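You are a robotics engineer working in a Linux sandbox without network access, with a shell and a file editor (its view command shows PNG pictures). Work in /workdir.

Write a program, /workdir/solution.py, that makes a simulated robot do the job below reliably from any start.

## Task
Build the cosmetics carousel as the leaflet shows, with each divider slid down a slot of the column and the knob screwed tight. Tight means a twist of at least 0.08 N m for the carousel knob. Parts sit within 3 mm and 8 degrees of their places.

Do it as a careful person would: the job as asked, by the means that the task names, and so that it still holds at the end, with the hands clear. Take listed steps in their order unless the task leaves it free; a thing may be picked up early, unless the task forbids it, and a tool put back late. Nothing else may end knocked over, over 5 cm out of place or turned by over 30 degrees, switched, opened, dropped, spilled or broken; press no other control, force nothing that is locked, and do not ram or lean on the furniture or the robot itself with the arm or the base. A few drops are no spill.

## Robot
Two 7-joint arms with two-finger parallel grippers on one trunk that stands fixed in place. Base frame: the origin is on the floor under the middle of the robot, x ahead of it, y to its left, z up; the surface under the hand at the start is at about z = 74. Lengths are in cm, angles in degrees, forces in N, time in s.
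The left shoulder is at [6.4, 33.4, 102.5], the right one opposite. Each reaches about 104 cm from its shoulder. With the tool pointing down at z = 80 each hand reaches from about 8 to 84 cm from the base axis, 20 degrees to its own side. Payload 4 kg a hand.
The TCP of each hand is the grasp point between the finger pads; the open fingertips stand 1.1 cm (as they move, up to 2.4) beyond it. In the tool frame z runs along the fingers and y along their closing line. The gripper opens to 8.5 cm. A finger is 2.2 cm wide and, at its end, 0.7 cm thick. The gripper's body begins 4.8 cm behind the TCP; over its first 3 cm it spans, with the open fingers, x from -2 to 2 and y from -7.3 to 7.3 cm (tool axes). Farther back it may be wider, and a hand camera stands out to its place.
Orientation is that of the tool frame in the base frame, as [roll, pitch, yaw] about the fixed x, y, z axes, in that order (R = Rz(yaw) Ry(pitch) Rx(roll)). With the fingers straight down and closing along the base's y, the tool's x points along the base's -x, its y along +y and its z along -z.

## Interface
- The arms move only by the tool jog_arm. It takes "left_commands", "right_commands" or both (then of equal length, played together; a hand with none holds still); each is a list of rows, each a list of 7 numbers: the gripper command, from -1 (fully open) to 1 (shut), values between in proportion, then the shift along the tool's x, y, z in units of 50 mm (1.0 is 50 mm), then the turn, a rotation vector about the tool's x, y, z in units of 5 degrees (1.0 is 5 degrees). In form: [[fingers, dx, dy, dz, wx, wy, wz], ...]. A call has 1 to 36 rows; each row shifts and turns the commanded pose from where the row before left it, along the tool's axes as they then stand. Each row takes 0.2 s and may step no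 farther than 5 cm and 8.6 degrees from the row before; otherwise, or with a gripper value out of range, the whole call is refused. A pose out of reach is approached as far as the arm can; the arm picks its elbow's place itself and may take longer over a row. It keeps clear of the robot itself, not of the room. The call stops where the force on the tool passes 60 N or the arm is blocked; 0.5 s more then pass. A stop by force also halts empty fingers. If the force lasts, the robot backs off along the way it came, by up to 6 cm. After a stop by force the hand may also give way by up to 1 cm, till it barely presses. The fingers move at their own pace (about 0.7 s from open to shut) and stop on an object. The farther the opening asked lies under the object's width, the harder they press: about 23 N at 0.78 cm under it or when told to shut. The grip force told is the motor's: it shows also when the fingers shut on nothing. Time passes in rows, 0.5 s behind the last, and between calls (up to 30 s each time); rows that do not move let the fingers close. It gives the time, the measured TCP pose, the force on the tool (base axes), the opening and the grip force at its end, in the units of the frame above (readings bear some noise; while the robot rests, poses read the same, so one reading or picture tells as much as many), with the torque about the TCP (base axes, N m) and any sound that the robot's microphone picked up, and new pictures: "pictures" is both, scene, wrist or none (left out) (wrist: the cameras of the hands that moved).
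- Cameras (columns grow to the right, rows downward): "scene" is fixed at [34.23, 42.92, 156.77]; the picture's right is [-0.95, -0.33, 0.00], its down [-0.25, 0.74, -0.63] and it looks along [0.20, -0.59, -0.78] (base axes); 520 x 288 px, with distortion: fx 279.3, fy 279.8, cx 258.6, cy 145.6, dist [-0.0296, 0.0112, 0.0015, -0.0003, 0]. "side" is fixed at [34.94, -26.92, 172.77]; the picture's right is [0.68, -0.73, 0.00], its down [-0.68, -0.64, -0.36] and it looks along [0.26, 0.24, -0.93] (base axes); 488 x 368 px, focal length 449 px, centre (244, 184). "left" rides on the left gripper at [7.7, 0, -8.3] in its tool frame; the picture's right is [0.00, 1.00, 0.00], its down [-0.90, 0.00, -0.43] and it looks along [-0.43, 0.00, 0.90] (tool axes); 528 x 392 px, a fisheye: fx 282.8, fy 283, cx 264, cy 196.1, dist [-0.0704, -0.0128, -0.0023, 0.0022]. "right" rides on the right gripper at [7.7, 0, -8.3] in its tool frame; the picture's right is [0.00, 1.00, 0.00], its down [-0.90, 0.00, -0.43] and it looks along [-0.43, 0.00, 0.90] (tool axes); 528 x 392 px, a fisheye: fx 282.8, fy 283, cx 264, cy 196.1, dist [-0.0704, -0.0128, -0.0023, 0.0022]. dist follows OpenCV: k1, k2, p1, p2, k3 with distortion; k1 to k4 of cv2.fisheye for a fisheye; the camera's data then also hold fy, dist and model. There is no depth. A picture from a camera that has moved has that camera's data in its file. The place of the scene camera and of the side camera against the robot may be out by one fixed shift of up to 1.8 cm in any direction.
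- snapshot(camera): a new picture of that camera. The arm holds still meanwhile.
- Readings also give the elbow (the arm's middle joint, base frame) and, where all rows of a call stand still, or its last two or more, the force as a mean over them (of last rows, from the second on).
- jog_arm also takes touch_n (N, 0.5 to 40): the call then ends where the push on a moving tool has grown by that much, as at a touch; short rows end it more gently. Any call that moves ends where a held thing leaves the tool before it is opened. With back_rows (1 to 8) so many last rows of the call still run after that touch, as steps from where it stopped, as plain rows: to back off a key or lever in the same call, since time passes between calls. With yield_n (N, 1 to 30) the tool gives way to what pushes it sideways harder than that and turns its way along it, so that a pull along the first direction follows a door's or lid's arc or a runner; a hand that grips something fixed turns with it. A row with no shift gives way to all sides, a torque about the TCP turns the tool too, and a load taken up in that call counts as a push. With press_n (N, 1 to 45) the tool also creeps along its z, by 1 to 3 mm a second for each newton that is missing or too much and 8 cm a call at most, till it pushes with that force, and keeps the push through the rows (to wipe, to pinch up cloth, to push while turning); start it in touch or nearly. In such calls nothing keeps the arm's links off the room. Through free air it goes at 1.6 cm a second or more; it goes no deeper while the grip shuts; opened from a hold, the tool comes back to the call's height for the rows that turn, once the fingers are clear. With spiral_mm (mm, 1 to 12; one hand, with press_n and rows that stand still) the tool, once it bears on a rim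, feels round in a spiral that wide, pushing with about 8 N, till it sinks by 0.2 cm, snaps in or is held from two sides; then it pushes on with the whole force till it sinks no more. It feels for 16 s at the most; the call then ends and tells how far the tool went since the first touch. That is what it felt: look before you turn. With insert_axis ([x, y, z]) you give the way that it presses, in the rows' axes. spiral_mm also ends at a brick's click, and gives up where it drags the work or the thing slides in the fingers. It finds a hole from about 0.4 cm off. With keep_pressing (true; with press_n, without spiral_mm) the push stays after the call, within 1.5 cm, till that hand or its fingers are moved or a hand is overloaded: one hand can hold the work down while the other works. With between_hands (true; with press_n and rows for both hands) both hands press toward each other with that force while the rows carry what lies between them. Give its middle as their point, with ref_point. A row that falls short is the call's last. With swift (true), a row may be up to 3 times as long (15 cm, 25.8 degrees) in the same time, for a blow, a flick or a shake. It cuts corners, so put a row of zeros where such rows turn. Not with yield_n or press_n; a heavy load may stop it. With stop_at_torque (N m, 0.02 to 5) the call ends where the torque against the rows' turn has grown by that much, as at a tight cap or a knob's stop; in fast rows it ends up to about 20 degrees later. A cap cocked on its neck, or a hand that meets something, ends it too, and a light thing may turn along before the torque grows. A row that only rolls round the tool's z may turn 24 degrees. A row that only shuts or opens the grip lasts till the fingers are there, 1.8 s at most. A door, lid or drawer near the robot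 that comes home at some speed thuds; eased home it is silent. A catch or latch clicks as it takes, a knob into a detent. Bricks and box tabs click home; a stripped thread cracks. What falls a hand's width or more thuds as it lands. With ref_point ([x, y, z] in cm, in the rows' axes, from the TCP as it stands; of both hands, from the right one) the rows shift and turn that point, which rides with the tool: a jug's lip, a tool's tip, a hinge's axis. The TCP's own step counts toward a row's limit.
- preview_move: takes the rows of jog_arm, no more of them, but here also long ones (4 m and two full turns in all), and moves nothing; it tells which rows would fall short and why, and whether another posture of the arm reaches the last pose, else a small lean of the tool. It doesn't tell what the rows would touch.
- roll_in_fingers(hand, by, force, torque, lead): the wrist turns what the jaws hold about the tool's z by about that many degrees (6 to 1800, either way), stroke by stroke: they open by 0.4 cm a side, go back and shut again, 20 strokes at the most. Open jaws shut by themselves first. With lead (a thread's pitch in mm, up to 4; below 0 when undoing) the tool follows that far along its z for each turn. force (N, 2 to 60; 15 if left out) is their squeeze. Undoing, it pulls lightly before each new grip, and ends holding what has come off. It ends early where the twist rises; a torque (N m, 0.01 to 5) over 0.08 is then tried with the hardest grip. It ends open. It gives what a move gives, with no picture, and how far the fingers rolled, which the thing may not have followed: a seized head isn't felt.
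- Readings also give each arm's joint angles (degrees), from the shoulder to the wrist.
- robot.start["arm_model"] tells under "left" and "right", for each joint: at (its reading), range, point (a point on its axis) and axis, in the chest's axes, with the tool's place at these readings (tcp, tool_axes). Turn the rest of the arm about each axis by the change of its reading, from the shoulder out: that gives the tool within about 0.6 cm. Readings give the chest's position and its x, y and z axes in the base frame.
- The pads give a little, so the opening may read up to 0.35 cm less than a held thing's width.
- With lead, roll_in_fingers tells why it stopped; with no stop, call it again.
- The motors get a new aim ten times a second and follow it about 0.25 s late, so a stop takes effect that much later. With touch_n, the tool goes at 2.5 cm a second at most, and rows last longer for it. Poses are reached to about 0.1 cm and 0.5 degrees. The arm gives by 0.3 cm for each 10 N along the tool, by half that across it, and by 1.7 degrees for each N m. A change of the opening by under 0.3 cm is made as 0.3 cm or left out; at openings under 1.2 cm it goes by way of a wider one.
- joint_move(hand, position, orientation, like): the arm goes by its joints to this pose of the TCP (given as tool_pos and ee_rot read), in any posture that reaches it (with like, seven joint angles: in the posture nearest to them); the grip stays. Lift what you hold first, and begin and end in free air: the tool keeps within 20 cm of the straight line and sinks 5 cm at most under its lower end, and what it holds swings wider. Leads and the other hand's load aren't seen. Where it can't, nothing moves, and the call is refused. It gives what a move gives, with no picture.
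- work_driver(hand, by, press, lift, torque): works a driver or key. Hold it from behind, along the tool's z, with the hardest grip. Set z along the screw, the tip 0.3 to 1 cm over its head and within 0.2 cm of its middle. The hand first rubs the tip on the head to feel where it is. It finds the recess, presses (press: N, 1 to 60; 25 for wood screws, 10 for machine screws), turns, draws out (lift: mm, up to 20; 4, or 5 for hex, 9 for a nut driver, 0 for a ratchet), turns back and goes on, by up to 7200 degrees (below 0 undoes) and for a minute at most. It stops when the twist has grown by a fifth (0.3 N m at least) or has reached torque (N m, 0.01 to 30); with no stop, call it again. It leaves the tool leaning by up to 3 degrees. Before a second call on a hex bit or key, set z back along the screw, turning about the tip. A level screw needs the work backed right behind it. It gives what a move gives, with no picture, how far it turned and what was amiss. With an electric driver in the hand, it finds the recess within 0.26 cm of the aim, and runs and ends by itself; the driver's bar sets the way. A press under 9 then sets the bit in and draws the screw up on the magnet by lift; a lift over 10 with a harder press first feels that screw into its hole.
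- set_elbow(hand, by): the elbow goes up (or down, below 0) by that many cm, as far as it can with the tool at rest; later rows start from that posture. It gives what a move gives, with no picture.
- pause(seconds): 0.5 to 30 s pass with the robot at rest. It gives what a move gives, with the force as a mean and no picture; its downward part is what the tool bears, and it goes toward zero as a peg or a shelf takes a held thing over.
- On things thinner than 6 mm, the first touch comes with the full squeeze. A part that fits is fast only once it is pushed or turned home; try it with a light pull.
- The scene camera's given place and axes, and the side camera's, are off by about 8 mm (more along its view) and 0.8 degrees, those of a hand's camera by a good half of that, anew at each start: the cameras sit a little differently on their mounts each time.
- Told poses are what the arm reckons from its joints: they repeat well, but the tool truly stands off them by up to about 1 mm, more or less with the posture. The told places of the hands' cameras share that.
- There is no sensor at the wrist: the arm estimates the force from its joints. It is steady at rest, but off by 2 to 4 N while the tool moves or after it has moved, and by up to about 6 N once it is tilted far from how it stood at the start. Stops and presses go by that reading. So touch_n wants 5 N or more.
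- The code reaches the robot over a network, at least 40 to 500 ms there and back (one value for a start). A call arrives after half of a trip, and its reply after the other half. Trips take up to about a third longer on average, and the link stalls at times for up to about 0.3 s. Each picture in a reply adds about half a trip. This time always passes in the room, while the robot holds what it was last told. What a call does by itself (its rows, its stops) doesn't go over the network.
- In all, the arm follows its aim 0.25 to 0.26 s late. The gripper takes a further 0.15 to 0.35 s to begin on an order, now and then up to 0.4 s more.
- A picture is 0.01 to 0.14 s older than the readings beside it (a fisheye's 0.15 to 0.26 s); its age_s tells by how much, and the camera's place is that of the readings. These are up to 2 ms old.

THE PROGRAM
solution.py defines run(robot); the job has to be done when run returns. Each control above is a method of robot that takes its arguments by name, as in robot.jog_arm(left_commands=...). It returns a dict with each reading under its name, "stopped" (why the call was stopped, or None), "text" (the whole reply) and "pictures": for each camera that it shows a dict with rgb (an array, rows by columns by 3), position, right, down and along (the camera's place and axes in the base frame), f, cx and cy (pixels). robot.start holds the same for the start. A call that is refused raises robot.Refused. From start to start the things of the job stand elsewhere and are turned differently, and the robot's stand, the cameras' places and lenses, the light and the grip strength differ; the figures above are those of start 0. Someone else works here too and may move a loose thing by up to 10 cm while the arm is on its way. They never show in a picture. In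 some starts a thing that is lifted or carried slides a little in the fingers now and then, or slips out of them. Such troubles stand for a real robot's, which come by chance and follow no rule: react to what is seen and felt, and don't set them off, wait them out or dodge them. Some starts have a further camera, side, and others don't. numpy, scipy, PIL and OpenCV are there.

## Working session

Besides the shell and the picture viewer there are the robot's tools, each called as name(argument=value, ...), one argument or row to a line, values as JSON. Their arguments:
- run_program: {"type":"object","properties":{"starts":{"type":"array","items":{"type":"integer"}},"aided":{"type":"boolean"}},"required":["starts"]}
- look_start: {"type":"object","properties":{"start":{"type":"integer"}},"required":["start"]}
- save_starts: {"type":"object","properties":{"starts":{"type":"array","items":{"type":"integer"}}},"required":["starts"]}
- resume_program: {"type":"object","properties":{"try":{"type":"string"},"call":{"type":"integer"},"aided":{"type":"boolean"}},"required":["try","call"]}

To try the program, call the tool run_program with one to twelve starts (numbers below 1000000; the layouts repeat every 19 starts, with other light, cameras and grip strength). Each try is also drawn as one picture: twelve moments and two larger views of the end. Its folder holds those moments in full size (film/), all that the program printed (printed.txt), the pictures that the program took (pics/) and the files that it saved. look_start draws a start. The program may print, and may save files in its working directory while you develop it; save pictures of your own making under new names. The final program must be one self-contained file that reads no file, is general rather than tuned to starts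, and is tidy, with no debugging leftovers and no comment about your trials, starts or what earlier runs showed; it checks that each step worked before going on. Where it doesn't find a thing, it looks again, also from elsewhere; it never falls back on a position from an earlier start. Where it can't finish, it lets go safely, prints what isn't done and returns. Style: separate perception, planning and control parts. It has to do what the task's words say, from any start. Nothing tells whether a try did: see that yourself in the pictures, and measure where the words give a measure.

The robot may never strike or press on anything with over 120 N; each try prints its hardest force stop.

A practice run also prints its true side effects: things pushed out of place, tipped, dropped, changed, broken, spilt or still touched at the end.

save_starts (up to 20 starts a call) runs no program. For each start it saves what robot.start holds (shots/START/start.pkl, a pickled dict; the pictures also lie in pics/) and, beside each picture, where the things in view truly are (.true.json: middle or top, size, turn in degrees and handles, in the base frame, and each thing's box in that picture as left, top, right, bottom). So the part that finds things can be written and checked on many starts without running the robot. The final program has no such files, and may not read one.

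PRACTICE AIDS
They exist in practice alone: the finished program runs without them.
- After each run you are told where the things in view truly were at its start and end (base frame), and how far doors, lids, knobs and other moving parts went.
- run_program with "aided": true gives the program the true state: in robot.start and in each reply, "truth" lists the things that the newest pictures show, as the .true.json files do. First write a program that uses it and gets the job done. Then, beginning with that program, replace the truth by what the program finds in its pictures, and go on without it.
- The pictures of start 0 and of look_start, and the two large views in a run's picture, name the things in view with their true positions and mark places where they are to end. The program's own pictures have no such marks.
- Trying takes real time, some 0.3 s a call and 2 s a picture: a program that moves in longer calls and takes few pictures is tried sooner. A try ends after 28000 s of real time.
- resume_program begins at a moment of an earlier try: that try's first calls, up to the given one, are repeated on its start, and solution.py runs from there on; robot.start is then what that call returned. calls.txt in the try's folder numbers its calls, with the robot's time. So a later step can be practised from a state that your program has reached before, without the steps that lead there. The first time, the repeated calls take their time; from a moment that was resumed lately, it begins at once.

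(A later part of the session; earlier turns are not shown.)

```bash
cd /workdir && wc -l src/*.py && cat src/00_head.py src/10_shapes.py src/12_models.py src/20_view.py
```

```text
   142 src/00_head.py
   123 src/10_shapes.py
   114 src/12_models.py
   288 src/20_view.py
    43 src/22_camera.py
   175 src/24_search.py
   250 src/26_scene.py
    61 src/30_reach.py
   319 src/32_plan.py
   176 src/40_control.py
   332 src/50_job.py
  2023 total
"""Builds the cosmetics carousel: foot, bearing, large dish, column, four dividers, small dish,
washer and knob, in the leaflet's order.

Lengths are in cm, angles in degrees, poses are 4 x 4 matrices in the base frame. The file has
these parts: geometry, models, perception, planning, control, and the job itself.
"""
import collections
import contextlib
import copy
import functools
import itertools

import cv2
import numpy as np
from scipy import ndimage
from scipy.spatial.transform import Rotation

# ==================================================================================================
# Geometry
# ==================================================================================================

X, Y, UP = np.eye(3)
TOOL_DOWN = np.diag([1.0, -1.0, -1.0])


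def pose(position=(0, 0, 0), rotation=None):
    matrix = np.eye(4)
    matrix[:3, 3] = position
    if rotation is not None:
        matrix[:3, :3] = rotation
    return matrix


def inverse(matrix):
    return pose(-matrix[:3, :3].T @ matrix[:3, 3], matrix[:3, :3].T)


def apply(matrix, points):
    """Moves points by a pose; a stack of poses gives a stack of point sets."""
    if matrix.ndim == 2:
        return points @ matrix[:3, :3].T + matrix[:3, 3]
    return points @ matrix[:, :3, :3].transpose(0, 2, 1) + matrix[:, None, :3, 3]


def shifted(matrix, shift):
    result = matrix.copy()
    result[..., :3, 3] += shift
    return result


def raised(matrix, height):
    return shifted(matrix, height * UP)


def at_height(matrix, z):
    return raised(matrix, z - matrix[2, 3])


def turn(vector):
    """The rotation matrix of a rotation vector in degrees."""
    return cv2.Rodrigues(np.radians(np.asarray(vector, float)))[0]


def turn_vector(rotation):
    return Rotation.from_matrix(rotation).as_rotvec(degrees=True)


def spin(angle):
    return turn(angle * UP)


def unit(vector):
    return vector / np.maximum(np.linalg.norm(vector, axis=-1, keepdims=True), 1e-9)


def wrap(angle, period=360.0):
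    return (angle + period / 2) % period - period / 2


def bearing_of(vector):
    """The compass direction of a vector's level part."""
    return np.degrees(np.arctan2(vector[..., 1], vector[..., 0]))


def heading(angle):
    return spin(angle)[:, 0]


def angle_between(a, b):
    return float(np.degrees(np.arccos(np.clip(unit(a) @ unit(b), -1, 1))))


def turn_onto(a, b):
    """The shortest rotation that takes direction a to direction b."""
    axis = np.cross(a, b)
    if np.linalg.norm(axis) < 1e-9:
        axis = np.cross(a, [0.6, 0.8, 0.0]) + np.cross(a, UP)
    return turn(unit(axis) * angle_between(a, b))


def facing(azimuth, lean=0.0, roll=0.0):
    """Tool orientation: fingers down, the camera's side toward the azimuth. A lean above zero
    swings the fingers that way and so lifts the camera."""
    return spin(azimuth) @ turn([0, -lean, 0]) @ turn([roll, 0, 0]) @ TOOL_DOWN


def facing_angles(rotation):
    return Rotation.from_matrix(rotation @ TOOL_DOWN).as_euler("ZYX", degrees=True) * [1, -1, 1]


def level_gap(a, b):
    """The level distance between two poses."""
    return float(np.linalg.norm(a[:2, 3] - b[:2, 3]))


def alike(a, b, gap=3.0, angle=25.0):
    """Whether poses lie near one another."""
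    cosine = (np.sum(a[..., :3, :3] * b[:3, :3], (-1, -2)) - 1) / 2
    return (np.linalg.norm(a[..., :3, 3] - b[:3, 3], axis=-1) < gap) & (cosine > np.cos(np.radians(angle)))


def grid(*axes):
    return np.stack(np.meshgrid(*axes, indexing="ij"), -1).reshape(-1, len(axes))


def spread(half, step):
    count = int(round(half / step))
    return np.arange(-count, count + 1) * step


def thinned(points, count):
    """At most so many of the rows, evenly spread."""
    return points[np.random.default_rng(0).permutation(len(points))[:count]]


def along_line(a, b, spacing):
    """Points spread between a and b, clear of both ends."""
    a, b = np.asarray(a, float), np.asarray(b, float)
    count = max(1, int(round(np.linalg.norm(b - a) / spacing)))
    return a + (b - a) * ((np.arange(count) + 0.5) / count)[:, None]


# ==================================================================================================
# Models of the parts and of the hand
# ==================================================================================================


class Shape:
    """A solid that is made from flat outlines (the first is its rim, the others are holes)."""

    def __init__(self, outlines, colour, spacing, cell):
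        self.outlines = [np.array(outline, float) for outline in outlines]
        self.colour, self.spacing, self.cell = colour, spacing, cell
        self.low = self.outlines[0].min(0) - 2.0
        size = np.ceil((self.outlines[0].max(0) + 2.0 - self.low) / cell).astype(int) + 1
        mask = np.zeros(size[::-1], np.uint8)
        for index, outline in enumerate(self.outlines):
            corners = np.round((outline - self.low) / cell * 16).astype(np.int32)
            cv2.fillPoly(mask, [corners], int(index == 0), shift=4)
        outside, inside = (cv2.distanceTransform(m, cv2.DIST_L2, 5) for m in (1 - mask, mask))
        self.field = (outside - np.maximum(inside - 1, 0)) * cell

    def flat_distance(self, a, b):
        a, b = (a - self.low[0]) / self.cell, (b - self.low[1]) / self.cell
        rows, columns = self.field.shape
        i, j = np.clip(a, 0, columns - 1), np.clip(b, 0, rows - 1)
        beyond = np.hypot(a - i, b - j) * self.cell
        return self.field[(j + 0.5).astype(np.intp), (i + 0.5).astype(np.intp)] + beyond

    def sides(self):
        for outline in self.outlines:
            yield from zip(outline, np.roll(outline, -1, 0))


class Turned(Shape):
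    """An outline of (radius, z), listed counter-clockwise, that is turned about z."""

    round = True

    def __init__(self, outline, colour, spacing, rings=None):
        super().__init__([[(r if r > 0 else -1, z) for r, z in outline]], colour, spacing, 0.025)
        self.outlines = [np.array(outline, float)]
        self.half = np.abs(self.outlines[0]).max(0)[[0, 0, 1]]
        self.radius = float(np.linalg.norm(self.outlines[0], axis=1).max())
        circles = [self.circle(r, z, spacing) for r, z in rings or outline if r > 0]
        self.points = np.vstack(circles)
        self.tangents = unit(np.cross(UP, self.points))
        self.skin = np.vstack([self.circle(r, z, 1.5 * spacing) for a, b in self.sides()
                               for r, z in along_line(a, b, 1.5 * spacing) if r > 0])

    @staticmethod
    def circle(radius, z, spacing):
        angles = np.linspace(0, 2 * np.pi, max(16, int(2 * np.pi * radius / spacing)), False)
        return np.c_[radius * np.cos(angles), radius * np.sin(angles), np.full(len(angles), z)]

    def distance(self, points):
        return self.flat_distance(np.hypot(points[..., 0], points[..., 1]), points[..., 2])

    def edges(self, eye):
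        """Points and directions of the rims, and of the outline as it is seen from the eye."""
        points, tangents = [self.points], [self.tangents]
        for (r0, z0), (r1, z1) in self.sides():
            if z1 - z0 < 0.15 or max(r0, r1) == 0:
                continue
            cosine = (r0 + (r1 - r0) / (z1 - z0) * (eye[2] - z0)) / (np.hypot(*eye[:2]) + 1e-9)
            for sign in (-1, 1) if abs(cosine) < 1 else ():
                angle = np.arctan2(eye[1], eye[0]) + sign * np.arccos(cosine)
                ends = [np.array([r * np.cos(angle), r * np.sin(angle), z])
                        for r, z in ((r0, z0), (r1, z1))]
                points.append(along_line(*ends, min(self.spacing, 0.25)))
                tangents.append(np.tile(unit(ends[1] - ends[0]), (len(points[-1]), 1)))
        return np.vstack(points), np.vstack(tangents)


class Drawn(Shape):
    """Outlines in x and y that are drawn out along z. Short edges get denser points than long ones."""

    round = False

    def __init__(self, outlines, height, colour, spacing, cell=0.025):
        super().__init__(outlines, colour, spacing, cell)
        self.half = np.r_[np.abs(self.outlines[0]).max(0), height / 2]
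        self.radius = float(np.linalg.norm(self.half))
        top = height / 2
        lines = np.array([((*a, z), (*b, z)) for a, b in self.sides() for z in (-top, top)]
                         + [((*a, -top), (*a, top)) for a in self.outlines[0]])
        lengths = np.linalg.norm(lines[:, 1] - lines[:, 0], axis=1)
        runs = [along_line(*line, step) for line, step in zip(lines, spacing * np.sqrt(lengths / lengths.max()))]
        self.points = np.vstack(runs)
        self.tangents = np.repeat(unit(lines[:, 1] - lines[:, 0]), [len(run) for run in runs], axis=0)
        cells = grid(*(along_line([-h], [h], 1.5 * spacing)[:, 0] for h in self.half))
        ends = cells[(cells[:, 2] == cells[0, 2]) & (self.distance(cells) < 0), :2]
        walls = np.vstack([along_line(a, b, 1.5 * spacing) for a, b in self.sides()])
        self.skin = np.array([(*p, z) for p in walls for z in np.unique(cells[:, 2])]
                             + [(*p, z) for p in ends for z in (-top, top)])

    def distance(self, points):
        flat = self.flat_distance(points[..., 0], points[..., 1])
        return np.maximum(flat, np.abs(points[..., 2]) - self.half[2])

    def edges(self, eye):
        return self.points, self.tangents


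class Plate(Drawn):
    """A drawn shape whose two corners at the low end of x are rounded."""

    def __init__(self, outline, height, corner, colour, spacing):
        self.corner = corner
        super().__init__([outline], height, colour, spacing)
        outward = self.outward(self.points)
        cut = outward[:, 0] * outward[:, 2] != 0
        self.points[cut] += corner * unit(outward[cut]) - outward[cut]
        bent = cut & (self.tangents[:, 1] == 0)
        self.tangents[bent] = np.cross(Y, unit(outward[bent]))

    def outward(self, points):
        """The way to points from the plate's core, which ends at the middles of its corners."""
        x, _, z = self.half - self.corner
        return points - np.clip(points, (-x, -np.inf, -z), (np.inf, np.inf, z))

    def distance(self, points):
        return np.maximum(super().distance(points), np.linalg.norm(self.outward(points), axis=-1) - self.corner)


def dish(radius, height):
    low, high, floor, inner = -height / 2, height / 2, 0.4 - height / 2, radius - 0.33
    return Turned([(BORE, low), (radius, low), (radius, high - 0.04), (inner, high - 0.17), (inner, floor),
                   (BORE, floor)], "cream", 0.5)


def ring(radius, levels, colour, spacing):
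    return Turned([(BORE, levels[0]), *((radius, z) for z in levels), (BORE, levels[-1])], colour, spacing)


def rectangle(length, width):
    return np.array([(-1, -1), (1, -1), (1, 1), (-1, 1)]) * (length / 2, width / 2)


def slotted_outline():
    slot = [(1.8, -1.8), (1.8, -0.28), (1.45, -0.28), (1.45, -0.55), (0.9, -0.55), (0.9, 0.55),
            (1.45, 0.55), (1.45, 0.28), (1.8, 0.28)]
    return [spin(angle)[:2, :2] @ corner for angle in (0, 90, 180, 270) for corner in slot]


BORE = 0.45
FOOT = Turned([(0, -7), (7, -7), (7, -5.7), (6.7, -5.4), (0.4, -5.4), (0.4, 6.8), (0.3, 7),
               (0, 7)], "dark", 0.5)
BEARING = ring(2.62, (-0.45, -0.13, 0.17, 0.45), "steel", 0.25)
LARGE_DISH = dish(8.52, 2.2)
COLUMN = Drawn([slotted_outline(), Turned.circle(BORE, 0, 0.2)[:, :2]], 9.0, "cream", 0.4)
DIVIDER = Plate([(-3.4, -0.2), (3.05, -0.2), (3.05, -0.45), (3.38, -0.45), (3.38, 0.45), (3.05, 0.45),
                 (3.05, 0.2), (-3.4, 0.2)], 8.8, 0.56, "pink", 0.4)
SMALL_DISH = dish(5.22, 1.5)
WASHER = ring(1.39, (-0.2, 0.2), "dark", 0.2)
KNOB = Turned([(BORE, -1.5), (0.9, -1.5), (0.9, -0.1), (1.4, 0.22), (1.4, 1.2), (1.1, 1.5),
               (0, 1.5), (0, 0), (BORE, 0)], "gold", 0.15)
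ROD_TIP = Turned([(0, -1.5), (0.4, -1.5), (0.4, 1.32), (0.3, 1.5), (0, 1.5)], "steel", 0.1,
                 rings=[(0.4, 0.22), (0.4, 1.32), (0.3, 1.5)])
BOARD = Drawn([rectangle(27, 78)], 0.9, "wood", 0.9, 0.1)
HOLDER = Drawn([rectangle(5.4, 2.4), rectangle(5.2, 0.6)], 1.9, "wood", 1.0)
LEAFLET = Drawn([[(-9.65, -13.25), (9.65, -13.25), (0, 13.25)]], 41.5, "paper", 1.2, 0.1)
DIVIDERS = [f"divider {number}" for number in (1, 2, 3, 4)]
# The parts in the leaflet's order, each with the height of its middle over the table once it is built in.
PARTS = {"foot": (FOOT, 7.0), "bearing": (BEARING, 2.05), "large dish": (LARGE_DISH, 3.6),
         "column": (COLUMN, 7.4), **dict.fromkeys(DIVIDERS, (DIVIDER, 7.3)),
         "small dish": (SMALL_DISH, 12.65), "washer": (WASHER, 12.5), "knob": (KNOB, 14.25)}
GUIDES = ("foot", "large dish", "column", "small dish")
FLOORS = {"foot": 1.6, "large dish": 2.9, "small dish": 12.3}
SLOT_RADIUS = 4.4
SPINS = np.array([pose(rotation=spin(angle)) for angle in range(0, 360, 15)])

OPEN = 8.5
PADS = 1.2 * UP
TOOL_LENGTH = 31.0
# Straight stretches of one open finger's outline, as pairs of ends in the tool frame.
FINGER_OUTLINE = np.array([
    (1.042, -4.942, 0.768, 1.018, -4.393, 0.791), (0.704, -4.263, 1.040, -0.904, -4.264, 0.992),
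    (-1.061, -4.263, 0.853, -1.076, -4.262, -2.137), (0.728, -5.553, -1.906, 0.704, -5.563, 0.149),
    (0.775, -6.628, -3.453, 0.749, -6.097, -3.237), (1.223, -7.058, -6.261, 1.219, -7.306, -4.375),
    (1.698, -3.130, -4.749, 1.724, -2.271, -5.757), (1.747, -3.354, -6.272, 1.722, -3.903, -5.632),
    (1.069, -1.130, -4.932, 1.039, -0.643, -4.940), (1.057, -0.408, -5.034, 1.045, -0.017, -5.126),
    (-1.024, -6.109, -4.077, -1.142, -6.019, -5.302), (1.236, -7.106, -3.642, 1.238, -6.685, -3.526),
]).reshape(-1, 2, 3)


def finger_tip(width):
    """How far the finger tips stand beyond the TCP at an opening."""
    return float(np.sqrt(5.706 ** 2 - (width / 2 - 0.5) ** 2) - 3.25)


def block(x, y, z):
    """A box, as a pose and half sizes, from its ranges along the three axes."""
    ranges = np.array([x, y, z], float)
    return pose(ranges.mean(1)), np.abs(ranges[:, 1] - ranges[:, 0]) / 2


def link(a, b, half_x):
    """The box of a finger link between two pivots in the tool's y and z."""
    way = b - a
    frame = pose([0, *(a + b) / 2], turn([bearing_of(way), 0, 0]))
    return frame, np.array([half_x, np.linalg.norm(way) / 2 + 0.45, 0.58])


def gripper_boxes(width):
    """The boxes of the fingers and the palm at an opening; pads and finger backs come first."""
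    tip, gap = finger_tip(width), width / 2
    swing = 0.58 - np.arcsin((gap - 0.55) / 5.76)
    ends, links = [], []
    for side in (np.array([1, 1]), np.array([-1, 1])):
        knuckle, heel = side * (gap + 0.77, tip - 4.45), side * (gap + 2.57, tip - 5.1)
        crank = side * (3.06 + 3.17 * np.cos(swing), 3.17 * np.sin(swing) - 8.36)
< truncated lines 366-384 >
...(3, 7), (-1.2, 1.2), (-12, -10)),
              block((4, 8.3), (-4.7, 4.7), (-21, -13.5))]
    fingers = np.vstack([box_skin(box, 0.6) for box in boxes[:4]])
    body = np.vstack([box_skin(box, 1.3) for box in boxes[4:]]
                     + [Turned.circle(3.9, z, 1.2) for z in (-10, -11.3, -12.6)]
                     + [Turned.circle(5.0, z, 2.0) for z in np.arange(-36.0, -13.0, 2.0)])
    return np.vstack([fingers, body]), np.r_[np.full(len(fingers), 0.1), 0.3 - 0.04 * body[:, 2]]


# ==================================================================================================
# Perception: pictures, and fitting models to their edges
# ==================================================================================================


IMAGE_CIRCLE = 272
EDGE_SCALE = 6.0
CHANCE = 0.22
TABLE_GUESS = 74.0
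# The usual ranges of redness, yellowness and lightness of each surface.
COLOURS = {
    "table": ((-0.03, 0.03), (-0.06, 0.06), (-0.9, 0.4)),
    "paper": ((0.01, 0.04), (0.035, 0.1), (-0.4, 0.3)),
    "steel": ((0.035, 0.1), (-0.01, 0.1), (-0.8, 0.15)),
    "dark": ((0.0, 0.08), (-0.05, 0.12), (-3.0, -0.5)),
    "cream": ((-0.03, 0.03), (0.14, 0.33), (-1.2, 0.6)),
    "wood": ((0.045, 0.1), (0.33, 0.55), (-1.4, 0.1)),
    "gold": ((-0.4, 0.04), (0.62, 2.0), (-1.8, 0.3)),
    "pink": ((0.25, 0.7), (-0.1, 0.25), (-2.0, 0.1)),
    "blue": ((-1.2, -0.15), (-0.8, -0.12), (-2.0, 0.1)),
}
COLOUR_NOISE = (0.02, 0.035, 0.15)


def lookup(image, pixels):
    """Bilinear samples of an image at pixel places of any shape; zero outside of it."""
    flat = pixels.reshape(-1, 2).astype(np.float32)
    width = 1024 if len(flat) > 1024 else max(len(flat), 1)
    padded = np.zeros((max(1, -(-len(flat) // width)) * width, 2), np.float32)
    padded[:len(flat)] = flat
    values = cv2.remap(image, padded.reshape(-1, width, 2), None, cv2.INTER_LINEAR)
    return values.reshape(len(padded), -1)[:len(flat)].reshape(pixels.shape[:-1] + image.shape[2:])


def told_pose(picture):
    axes = np.column_stack([picture[name] for name in ("right", "down", "along")])
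    left, _, right = np.linalg.svd(axes)
    return pose(picture["position"], left @ right)


class View:
    """A picture of a hand camera, with its lens, its mount, the tool's pose and the opening."""

    def __init__(self, picture, mount, tool, width, grey=None):
        self.rgb = np.asarray(picture["rgb"], np.uint8)
        self.camera, self.tool, self.grey = tool @ mount, tool, grey
        self.boxes, self.held, self.margin = gripper_boxes(width), None, 0.12
        self.focus = np.array([picture["f"], picture.get("fy", picture["f"])], float)
        self.centre = np.array([picture["cx"], picture["cy"]], float)
        self.size = np.array(self.rgb.shape[1::-1])
        self.dist = np.asarray(picture["dist"], float)
        self.cache = {}

    @property
    def eye(self):
        return self.camera[:3, 3]

    def in_tool_frame(self):
        """This view with the tool at the origin, for looking at what lies between the fingers."""
        other = copy.copy(self)
        other.camera, other.tool, other.margin = inverse(self.tool) @ self.camera, np.eye(4), -0.06
        return other

    def holding(self, held):
        """This view with a thing, given in the tool's frame, counted as part of the hand."""
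        other = copy.copy(self)
        other.held, other.cache = held, {key: value for key, value in self.cache.items() if key != "clear"}
        return other

    def project(self, points):
        """Pixel places of points, through the fisheye lens."""
        local = (points - self.eye) @ self.camera[:3, :3]
        radius = np.hypot(local[..., 0], local[..., 1]) + 1e-9
        angle = np.minimum(np.arctan2(radius, local[..., 2]), 1.4)
        k, s = self.dist, angle * angle
        scale = angle * (1 + s * (k[0] + s * (k[1] + s * (k[2] + s * k[3])))) / radius
        return local[..., :2] * scale[..., None] * self.focus + self.centre

    def in_frame(self, pixels, border=4):
        inside = np.all((pixels >= border) & (pixels <= self.size - 1 - border), -1)
        return inside & (np.linalg.norm(pixels - self.centre, axis=-1) < IMAGE_CIRCLE - border)

    def scale(self, point):
        """Pixels to the centimetre at a point."""
        return self.focus[0] / np.linalg.norm(point - self.eye)

    def clear(self):
        """A map that is 1 where the picture shows the room and not the hand or the lens's rim."""
        if "clear" not in self.cache:
            mask = self.in_frame(np.indices(self.size).T).astype(np.uint8).copy()
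            solids = [box_skin((frame, half + 0.12), 1.5) for frame, half in self.boxes]
            for points in solids + ([self.held.skin()] if self.held else []):
                corners = self.project(apply(self.tool, points))
                cv2.fillConvexPoly(mask, cv2.convexHull(corners.astype(np.int32)), 0)
            self.cache["clear"] = mask.astype(np.float32)
        return self.cache["clear"]

    def likeness(self, colour):
        """A map from 0 to 1 of how well each pixel has a colour. Glare may be any light colour."""
        if colour not in self.cache:
            smooth = cv2.GaussianBlur(self.rgb.astype(np.float32), (0, 0), 0.9)
            red, green, blue = np.log((smooth + 4) / self.grey.astype(np.float32)).transpose(2, 0, 1)
            hues = (red - green + 0.45 * (blue - green), green - blue, green)
            off = sum(np.square((hue - np.clip(hue, *limits)) / noise)
                      for hue, limits, noise in zip(hues, COLOURS[colour], COLOUR_NOISE))
            glare = 0.6 * (smooth[..., 1] > 244) * (COLOURS[colour][2][1] > 0.2)
            self.cache[colour] = np.maximum(1 / np.square(np.square(1 + off / 3)), glare).astype(np.float32)
        return self.cache[colour]

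    def behind_hand(self, points, extra=0.0):
        """Which of the points are hidden by the hand that carries the camera."""
        to_tool, margin = inverse(self.tool), self.margin + extra
        eye = apply(to_tool, self.eye)
        rays = apply(to_tool, points) - eye
        hidden = self.held.hides(rays + eye, eye, -margin) if self.held else np.zeros(len(points), bool)
        for frame, half in self.boxes:
            start = (eye - frame[:3, 3]) @ frame[:3, :3]
            way = rays @ frame[:3, :3] + 1e-9
            a, b = (-half - margin - start) / way, (half + margin - start) / way
            enter, leave = np.minimum(a, b).max(1), np.maximum(a, b).min(1)
            hidden |= (enter < leave) & (enter < 1) & (leave > 0)
        return hidden

    def tones(self):
        """The picture, smoothed a little, on a scale that evens out light and shade."""
        if "tones" not in self.cache:
            smooth = cv2.GaussianBlur(self.rgb.astype(np.float32), (0, 0), 0.7)
            self.cache["tones"] = np.sqrt(smooth + 8) * 16
        return self.cache["tones"]

    def grain(self, blur):
        """Two maps, the cosine and sine of twice the edge direction, weighted by edge strength."""
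        if blur not in self.cache:
            if blur:
                self.cache[blur] = cv2.GaussianBlur(self.grain(0), (0, 0), blur) * np.hypot(1, blur * 0.7)
            else:
                gx, gy = (cv2.Scharr(self.tones(), -1, *d, scale=1 / 32) for d in ((1, 0), (0, 1)))
                xx, yy, xy = ((a * b).sum(2) for a, b in ((gx, gx), (gy, gy), (gx, gy)))
                self.cache[0] = np.dstack([xx - yy, 2 * xy]) / (xx + yy + EDGE_SCALE ** 2)[..., None]
        return self.cache[blur]

    def edge_marks(self, points, tangents):
        """Pixel places and unit normals of edge points."""
        pixels = self.project(points)
        way = unit(self.project(points + 0.02 * tangents) - pixels)
        return pixels, np.stack([-way[..., 1], way[..., 0]], -1)

    def backing(self, places, points, tangents, blur):
        """For each of a stack of poses: the sum, over a shape's edge points, of how well the
        picture has an edge there that runs that way, from -1 to 1."""
        pixels, normals = self.edge_marks(apply(places, points), tangents @ places[:, :3, :3].transpose(0, 2, 1))
        grain, x, y = lookup(self.grain(blur), pixels), normals[..., 0], normals[..., 1]
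        return (grain[..., 0] * (x * x - y * y) + grain[..., 1] * 2 * x * y).sum(1)

    def find_edges(self, pixels, normals, reach, rising=False):
        """The three strongest edges across each mark: their offsets along the normal and their
        strengths. With rising, only steps from dark to bright count."""
        steps = np.arange(-reach - 1.5, reach + 1.6, 0.5)
        sideways = np.stack([normals[:, 1], -normals[:, 0]], -1)[:, None]
        line = pixels[:, None] + steps[:, None] * normals[:, None]
        profile = sum(lookup(self.tones(), line + k * sideways) for k in (-1, 0, 1)) / 3
        slope = profile[:, 2:] - profile[:, :-2]
        strength = np.maximum(slope.sum(2), 0) / 3 ** 0.5 if rising else np.linalg.norm(slope, axis=2)
        strength = ndimage.gaussian_filter1d(strength, 0.8, axis=1, mode="nearest")
        before, middle, after = strength[:, :-2], strength[:, 1:-1], strength[:, 2:]
        peaks = np.where((middle > before) & (middle >= after), middle, 0)
        fine = 0.25 * (before - after) / np.minimum(before - 2 * middle + after, -1e-6)
        best = np.argsort(-peaks, axis=1)[:, :3]
        offsets = np.take_along_axis(steps[2:-2] + np.clip(fine, -0.5, 0.5), best, 1)
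        return offsets, np.take_along_axis(peaks, best, 1)


class Thing:
    """A shape at a pose."""

    def __init__(self, name, shape, place):
        self.name, self.shape, self.pose = name, shape, place

    @property
    def position(self):
        return self.pose[:3, 3]

    @property
    def axis(self):
        return self.pose[:3, 2]

    def moved(self, place):
        return Thing(self.name, self.shape, place)

    def distance(self, points):
        return self.shape.distance((points - self.position) @ self.pose[:3, :3])

    def skin(self):
        return apply(self.pose, self.shape.skin)

    def hides(self, points, eye, depth=0.03):
        """Which of the points lie behind this thing, seen from the eye."""
        rays = unit(eye - points)
        towards = self.position - points
        middle = (towards * rays).sum(1)
        half = np.sqrt(np.maximum((self.shape.radius - min(depth, 0)) ** 2 - (towards ** 2).sum(1) + middle ** 2, 0))
        first = np.maximum(middle - half, 0.06)
        last = np.minimum(middle + half, np.linalg.norm(eye - points, axis=1))
        near = np.flatnonzero((half > 0) & (last > first))
        steps = np.linspace(0, 1, int(np.clip(self.shape.radius * 8, 20, 64))) ** 1.5
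        lengths = first[near, None] + (last - first)[near, None] * steps
        hidden = np.zeros(len(points), bool)
        probes = points[near, None] + lengths[..., None] * rays[near, None]
        hidden[near] = self.distance(probes).min(1) < -depth
        return hidden

    def in_sight(self, view, points, others):
        """Indices of those of this thing's points that the view shows."""
        seen = np.flatnonzero(view.in_frame(view.project(points)) & ~view.behind_hand(points))
        for thing in (self, *others):
            seen = seen[~thing.hides(points[seen], view.eye, 0.03 if thing is self else 0.0)]
        return seen

    def visible_edges(self, view, others=(), most=None):
        """Edge points and directions, in this thing's frame, that the view shows."""
        points, tangents = self.shape.edges(apply(inverse(self.pose), view.eye))
        some = thinned(np.arange(len(points)), most)
        seen = some[self.in_sight(view, apply(self.pose, points[some]), others)]
        return points[seen], tangents[seen]


def nudged(place, step):
    """A pose moved by step: a shift, then a rotation vector about the pose's own origin."""
    return pose(place[:3, 3] + step[:3], turn(step[3:]) @ place[:3, :3])


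class Marks:
    """Model edge points, and the picture edges that were found across them."""

    def __init__(self, view, place, points, tangents, reach, rising=False):
        self.view, self.points = view, points
        self.pixels, self.normals = view.edge_marks(apply(place, points), tangents @ place[:3, :3].T)
        self.offsets, strengths = view.find_edges(self.pixels, self.normals, reach, rising)
        self.trust = strengths ** 2 / (strengths ** 2 + EDGE_SCALE ** 2)
        self.trust[strengths < 0.3 * EDGE_SCALE] = 0

    def across(self, place):
        moved = self.view.project(apply(place, self.points)) - self.pixels
        return (moved * self.normals).sum(-1)

    def slopes(self, place):
        """How the marks move across their edges with each part of a nudge."""
        steps = np.stack([nudged(place, step) for step in np.eye(6) * 0.01])
        return ((self.across(steps) - self.across(place)) / 0.01).T

    def misses(self, place, width):
        """For each mark the way to its likeliest edge, in pixels, and a weight from 0 to 1."""
        gaps = self.offsets - self.across(place)[:, None]
        weights = self.trust / (1 + (gaps / width) ** 2) ** 2
        best = weights.argmax(1)[:, None]
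        return np.take_along_axis(gaps, best, 1)[:, 0], np.take_along_axis(weights, best, 1)[:, 0]


def settle(marks, place, prior, doubt, widths):
    """Robust Gauss-Newton steps that pull a pose onto its marks. It stays near the prior pose as
    doubt says: the spread of each part of a nudge, or the likely nudges as columns."""
    slopes = np.vstack([mark.slopes(place) for mark in marks])
    modes = np.diag(doubt) if np.ndim(doubt) == 1 else doubt
    stiffness = np.linalg.inv(modes @ modes.T)
    for width in widths:
        gaps, weights = np.hstack([mark.misses(place, width) for mark in marks])
        drift = np.r_[place[:3, 3] - prior[:3, 3], turn_vector(place[:3, :3] @ prior[:3, :3].T)]
        weighted = slopes.T * weights
        step = np.linalg.solve(weighted @ slopes + stiffness, weighted @ gaps - stiffness @ drift)
        place = nudged(place, step)
    return place


def fit(thing, views, doubt, others=(), reach=4, prior=None):
    """Refines a thing's pose on the edges of the views. Returns the moved thing and its support:
    how much of its edges the pictures bear out beyond chance, about 0.5 for a clear sight."""
    prior = thing.pose if prior is None else prior
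    for span, widths in ((reach, (reach, reach * 0.7, reach * 0.5, 1.5)), (2.5, (1.5, 1.0, 0.8, 0.8))):
        edges = [(view, *thing.visible_edges(view, others)) for view in views]
        marks = [Marks(view, thing.pose, p, t, span) for view, p, t in edges if len(p) >= 8]
        if not marks:
            return thing, 0.0
        thing = thing.moved(settle(marks, thing.pose, prior, doubt, widths))
    weights = np.hstack([mark.misses(thing.pose, 1.5)[1] for mark in marks])
    usual = 0.25 * len(thing.shape.points) * len(marks)
    return thing, float(2 * np.sum(weights - CHANCE) / (len(weights) + usual))
```

```bash
cd /workdir && cat src/22_camera.py src/24_search.py
```

```text
class Camera:
    """A hand camera. Where it truly sits on the hand is found from the open fingers' outline, and
    its colour cast from the bare table. A shot is a picture with the tool's pose."""

    def __init__(self, picture, tool):
        self.told_mount = inverse(tool) @ told_pose(picture)
        self.mount, self.grey, self.first_shot = self.told_mount, None, (picture, tool)

    def view(self, picture, tool, width=OPEN):
        return View(picture, self.mount, tool, width, self.grey)

    def foresee(self, tool, width):
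        """A stand-in for the view from a tool pose; only its geometry is of use."""
        return self.view(self.first_shot[0], tool, width)

    def find_mount(self, shots):
        views = [View(picture, self.told_mount, np.eye(4), OPEN) for picture, _ in shots]
        eye = pose(views[0].eye)
        ends = np.concatenate([FINGER_OUTLINE[:, ::-1], FINGER_OUTLINE * [1, -1, 1]])
        points = np.linspace(ends[:, 0], ends[:, 1], 8).reshape(-1, 3) - eye[:3, 3]
        tangents = np.tile(unit(ends[:, 1] - ends[:, 0]), (8, 1))
        shifts = grid(spread(1.2, 0.15), spread(1.2, 0.15), spread(1.2, 0.3)) + eye[:3, 3]
        pixels, normals = views[0].edge_marks(points[48:144] + shifts[:, None], tangents[48:144])
        steps = sum(np.tanh((lookup(view.tones(), pixels + 3 * normals)
                             - lookup(view.tones(), pixels - 3 * normals)).mean(2) / 30) for view in views)
        place = pose(shifts[steps.mean(1).argmax()])
        for reach, widths in ((8, (8, 6, 4)), (6, (4, 3, 3)), (4, (3, 2, 1.5)), (2.5, (1.0, 0.7, 0.5, 0.5))):
            marks = [Marks(view, place, points, tangents, reach, rising=True) for view in views]
            place = settle(marks, place, eye, [0.7] * 6, widths)
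        self.mount = eye @ inverse(place) @ self.told_mount

    def find_grey(self, shots):
        """The commonest nearly colourless tone on the near part of the table."""
        points, samples = grid(np.arange(28.0, 50), np.arange(-50.0, 50), [TABLE_GUESS]), []
        for view in (self.view(*shot) for shot in shots):
            pixels = view.project(points)
            samples.append(lookup(view.rgb, pixels[lookup(view.clear(), pixels) > 0.99]))
        samples = np.vstack(samples).astype(float) + 4
        tints = np.log(samples[:, [0, 2]] / samples[:, [1]])
        usable = (np.abs(tints).max(1) < 0.25) & (samples.min(1) > 70) & (samples.max(1) < 250)
        self.grey = np.median(samples[usable], 0) if usable.any() else np.full(3, 190.0)


# ==================================================================================================
# Perception: finding things
# ==================================================================================================

Rest = collections.namedtuple("Rest", "tilt headings pitch", defaults=([0], 0))
# The ways in which each shape usually rests: pitched about y, tilted about x, and in any of the headings.
RESTS = {
    **dict.fromkeys((FOOT, BEARING, WASHER, LARGE_DISH, SMALL_DISH), [Rest(0)]),
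    COLUMN: [Rest(0, range(0, 90, 15)), Rest(90, range(0, 180, 15))]
    + [Rest(tilt, range(0, 360, 20)) for tilt in (25, 45, 65)],
    DIVIDER: [Rest(0, range(0, 180, 15)), Rest(90, range(0, 180, 15))],
    KNOB: [Rest(0), Rest(180), Rest(73, range(0, 360, 30)), Rest(90, range(15, 360, 30))],
    BOARD: [Rest(0, range(-24, 25, 4))],
    LEAFLET: [Rest(90, range(-24, 25, 4))],
}
# Further ways in which it may rest after a fall.
TUMBLES = {
    **dict.fromkeys((BEARING, WASHER), [Rest(tilt, range(0, 360, 30)) for tilt in (20, 45, 70, 90)]),
    **dict.fromkeys((LARGE_DISH, SMALL_DISH), [Rest(180)] + [Rest(tilt, range(0, 360, 30)) for tilt in (12, 25, 40)]),
    FOOT: [Rest(tilt, range(0, 360, 20)) for tilt in (12, 62)],
    COLUMN: [Rest(tilt, range(0, 360, 20)) for tilt in (12, 78)],
    DIVIDER: [Rest(tilt, range(0, 360, 15), pitch) for tilt in (0, 20, 40, 60, 77) for pitch in (0, 45, 90, 135)],
    KNOB: [Rest(tilt, range(0, 360, 30)) for tilt in (25, 50, 120, 150)],
}
# Turns after which a shape looks nearly the same.
TWINS = {DIVIDER: [np.eye(4), pose(rotation=spin(180))]}
LIKELY, SURE = 0.15, 0.4
JITTER = np.vstack([np.zeros(6), np.random.default_rng(1).normal(size=(160, 6))])


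@functools.lru_cache(maxsize=None)
def halo(shape, gap):
    """Points that hover about the gap off a shape's surface."""
    cloud = np.random.default_rng(2).uniform(-1, 1, (30000, 3)) * (shape.half + 1.5 * gap)
    return cloud[np.abs(shape.distance(cloud) - gap) < 0.35 * gap][:1000]


class Volume:
    """A block of space in cells, less what the scenery takes, and where each view shows them."""

    def __init__(self, views, low, high, cell, scenery=()):
        self.views, self.low, self.cell = views, np.asarray(low, float), cell
        axes = [np.arange(a, b, cell) for a, b in zip(low, high)]
        self.points = grid(*axes).reshape(*map(len, axes), 3)
        self.pixels = [view.project(self.points).astype(np.float32) for view in views]
        self.free = np.all([thing.distance(self.points) > 0 for thing in scenery], axis=0)

    def tally(self, colour, explained=()):
        """For each cell: how many views show it in the colour, and how many show it at all."""
        coloured, shown = 0, 0
        for view, pixels in zip(self.views, self.pixels):
            mask = view.clear().copy()
            for thing in explained:
                cv2.fillConvexPoly(mask, cv2.convexHull(view.project(thing.skin()).astype(np.int32)), 0)
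            both = lookup(np.dstack([mask * view.likeness(colour), mask]), pixels)
            coloured, shown = coloured + both[..., 0], shown + both[..., 1]
        return coloured, shown

    def match(self, share, offsets):
        """The mean share at offsets (level ones, and heights), for each place of the floor plan."""
        cells = np.round((offsets - [0, 0, self.low[2]]) / self.cell).astype(int)
        cells = cells[(cells[:, 2] >= 0) & (cells[:, 2] < share.shape[0])]
        total = np.zeros(share.shape[1:], np.float32)
        for x, y, z in cells:
            to, of = (tuple(slice(max(s * d, 0), max(n + min(s * d, 0), 0)) for d, n in zip((x, y), total.shape))
                      for s in (-1, 1))
            total[to] += share[z][of]
        return total / max(len(cells), 1)

    def guesses(self, shape, rests, levels, others):
        """The likeliest poses of a shape by colour alone, in one of the rests on one of the levels."""
        coloured, shown = self.tally(shape.colour, [o for o in others if o.shape.colour == shape.colour])
        share = np.ascontiguousarray((self.free * coloured / (shown + 1.0)).transpose(2, 0, 1))
        top, found = self.points[0, 0, -1, 2], []
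        for rest, level in itertools.product(rests, levels):
            for angle in rest.headings:
                rotation = spin(angle) @ turn(rest.tilt * X) @ turn(rest.pitch * Y)
                skin, outer = shape.skin @ rotation.T, halo(shape, 1.6) @ rotation.T
                lift = (level - skin[:, 2].min()) * UP
                inner, outer = (thinned(p[(p[:, 2] < top) & (p[:, 2] >= level)], 120)
                                for p in (skin + lift, outer[outer[:, 2] < skin[:, 2].max()] + lift))
                score = self.match(share, inner) - (1.2 if shape.radius < 15 else 0.6) * self.match(share, outer)
                peaks = np.argwhere((score == ndimage.maximum_filter(score, 5)) & (score > 0.3 * score.max()))
                found += [(score[i, j], rest, pose(self.points[i, j, 0] * [1, 1, 0] + lift, rotation))
                          for i, j in peaks if score[i, j] > 0.03]
        found.sort(key=lambda guess: -guess[0])
        kept = []
        for score, rest, place in found:
            if score < 0.4 * found[0][0] or len(kept) == 30:
                break
            same = [p for r, p in kept if r is rest]
            near = [p for p in same if np.linalg.norm(p[:3, 3] - place[:3, 3]) < 2.5]
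            if len(same) < 6 and len(near) < 3 and not any(alike(p, place, 2.5, 22) for p in near):
                kept.append((rest, place))
        return [place for _, place in kept]


def best_views(thing, views, others, count):
    """Those of the views that show a thing best."""
    points = thinned(thing.skin(), 60)
    worth = [lookup(view.clear(), view.project(points)).mean() ** 2 * view.scale(thing.position)
             * (1 - any(other.hides(thing.position[None], view.eye)[0] for other in others) * 0.7)
             for view in views]
    return [views[i] for i in np.argsort(worth)[::-1][:count] if worth[i] > 0.3 * max(worth)]


def scan(thing, views, doubt, others=()):
    """Moves a thing to the pose near by whose edges the views bear out best, from coarse to fine.
    Returns it with the mean evidence of its edges."""
    edges = [(view, *thing.visible_edges(view, others, 260)) for view in views]
    place, way = thing.pose, max(doubt[:3])
    for size in (1.0, 0.6, 0.35, 0.2):
        steps = JITTER * doubt * size
        places = np.tile(place, (len(steps), 1, 1))
        places[:, :3, 3] += steps[:, :3]
        places[:, :3, :3] = Rotation.from_rotvec(steps[:, 3:], degrees=True).as_matrix() @ place[:3, :3]
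        score = np.zeros(len(steps))
        for view, points, tangents in edges:
            blur = 2 ** int(np.clip(np.round(np.log2(0.45 * size * way * view.scale(thing.position))), 0, 3))
            score += view.backing(places, points, tangents, blur)
        place = places[score.argmax()]
    return thing.moved(place), score.max() / (sum(len(points) for _, points, _ in edges) + 100)


def tint(thing, views, others=()):
    """How much better a thing's colour fills its outline than the surroundings, up to 1."""
    inside, outside = [[0.0]], [[0.0]]
    for view in views:
        likeness = view.likeness(thing.shape.colour)
        points = thinned(thing.skin(), 200)
        inside.append(lookup(likeness, view.project(points[thing.in_sight(view, points, others)])))
        points = apply(thing.pose, halo(thing.shape, 0.5)[:300])
        pixels = view.project(points)
        beside = ~thing.hides(points + 2 * thing.shape.radius * unit(points - view.eye), view.eye, -0.2)
        outside.append(lookup(likeness, pixels[beside & (lookup(view.clear(), pixels) > 0.5)]))
    return float(np.hstack(inside).mean() - 0.6 * np.hstack(outside).mean())


def rest_doubt(thing):
    """How far a guess by colour may be off."""
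    if thing.shape in (BOARD, LEAFLET):
        return np.array([1.2, 1.2, 0.02, 0.02, 0.02, 2])
    slanted = np.abs(thing.pose[2, :3]).max() < 0.985
    tilt = 9 if slanted else 4 if thing.shape in (LARGE_DISH, SMALL_DISH, KNOB) else 1
    return np.array([0.6, 0.6, 0.45, tilt, tilt, 12 if thing.shape is KNOB else 7])


def identify(name, shape, places, views, others):
    """Fits a shape from each of the guessed places; returns the best thing and its score."""
    rough = []
    for place in places:
        thing = Thing(name, shape, place)
        near = [other for other in others if other.distance(thing.position) < 12]
        chosen = best_views(thing, views, near, 4)
        rough.append((*scan(thing, chosen[:3], rest_doubt(thing), near), thing, chosen, near))
    best, best_score = None, 0.0
    for thing, _, guess, chosen, near in sorted(rough, key=lambda entry: -entry[1])[:5]:
        for start, twin in itertools.product((thing, guess), TWINS.get(shape, [np.eye(4)])):
            found, support = fit(start.moved(start.pose @ twin), chosen, rest_doubt(guess), near, prior=guess.pose @ twin)
            score = support * np.sqrt(max(tint(found, chosen, near), 0))
            if score > best_score and all(o.distance(found.skin()).min() > -0.9 for o in near):
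                best, best_score = found, score
    return best, best_score


def pursue(name, shape, places, views, others):
    """Like identify, but a doubtful find is tried again from poses round about it."""
    thing, score = identify(name, shape, places, views, others)
    if thing and score < SURE:
        steps = 2.4 * rest_doubt(thing)[0] * np.array([heading(angle) for angle in range(0, 360, 90)])
        second = identify(name, shape, [shifted(thing.pose, step) for step in steps], views, others)
        return max((thing, score), second, key=lambda find: find[1])
    return thing, score
```

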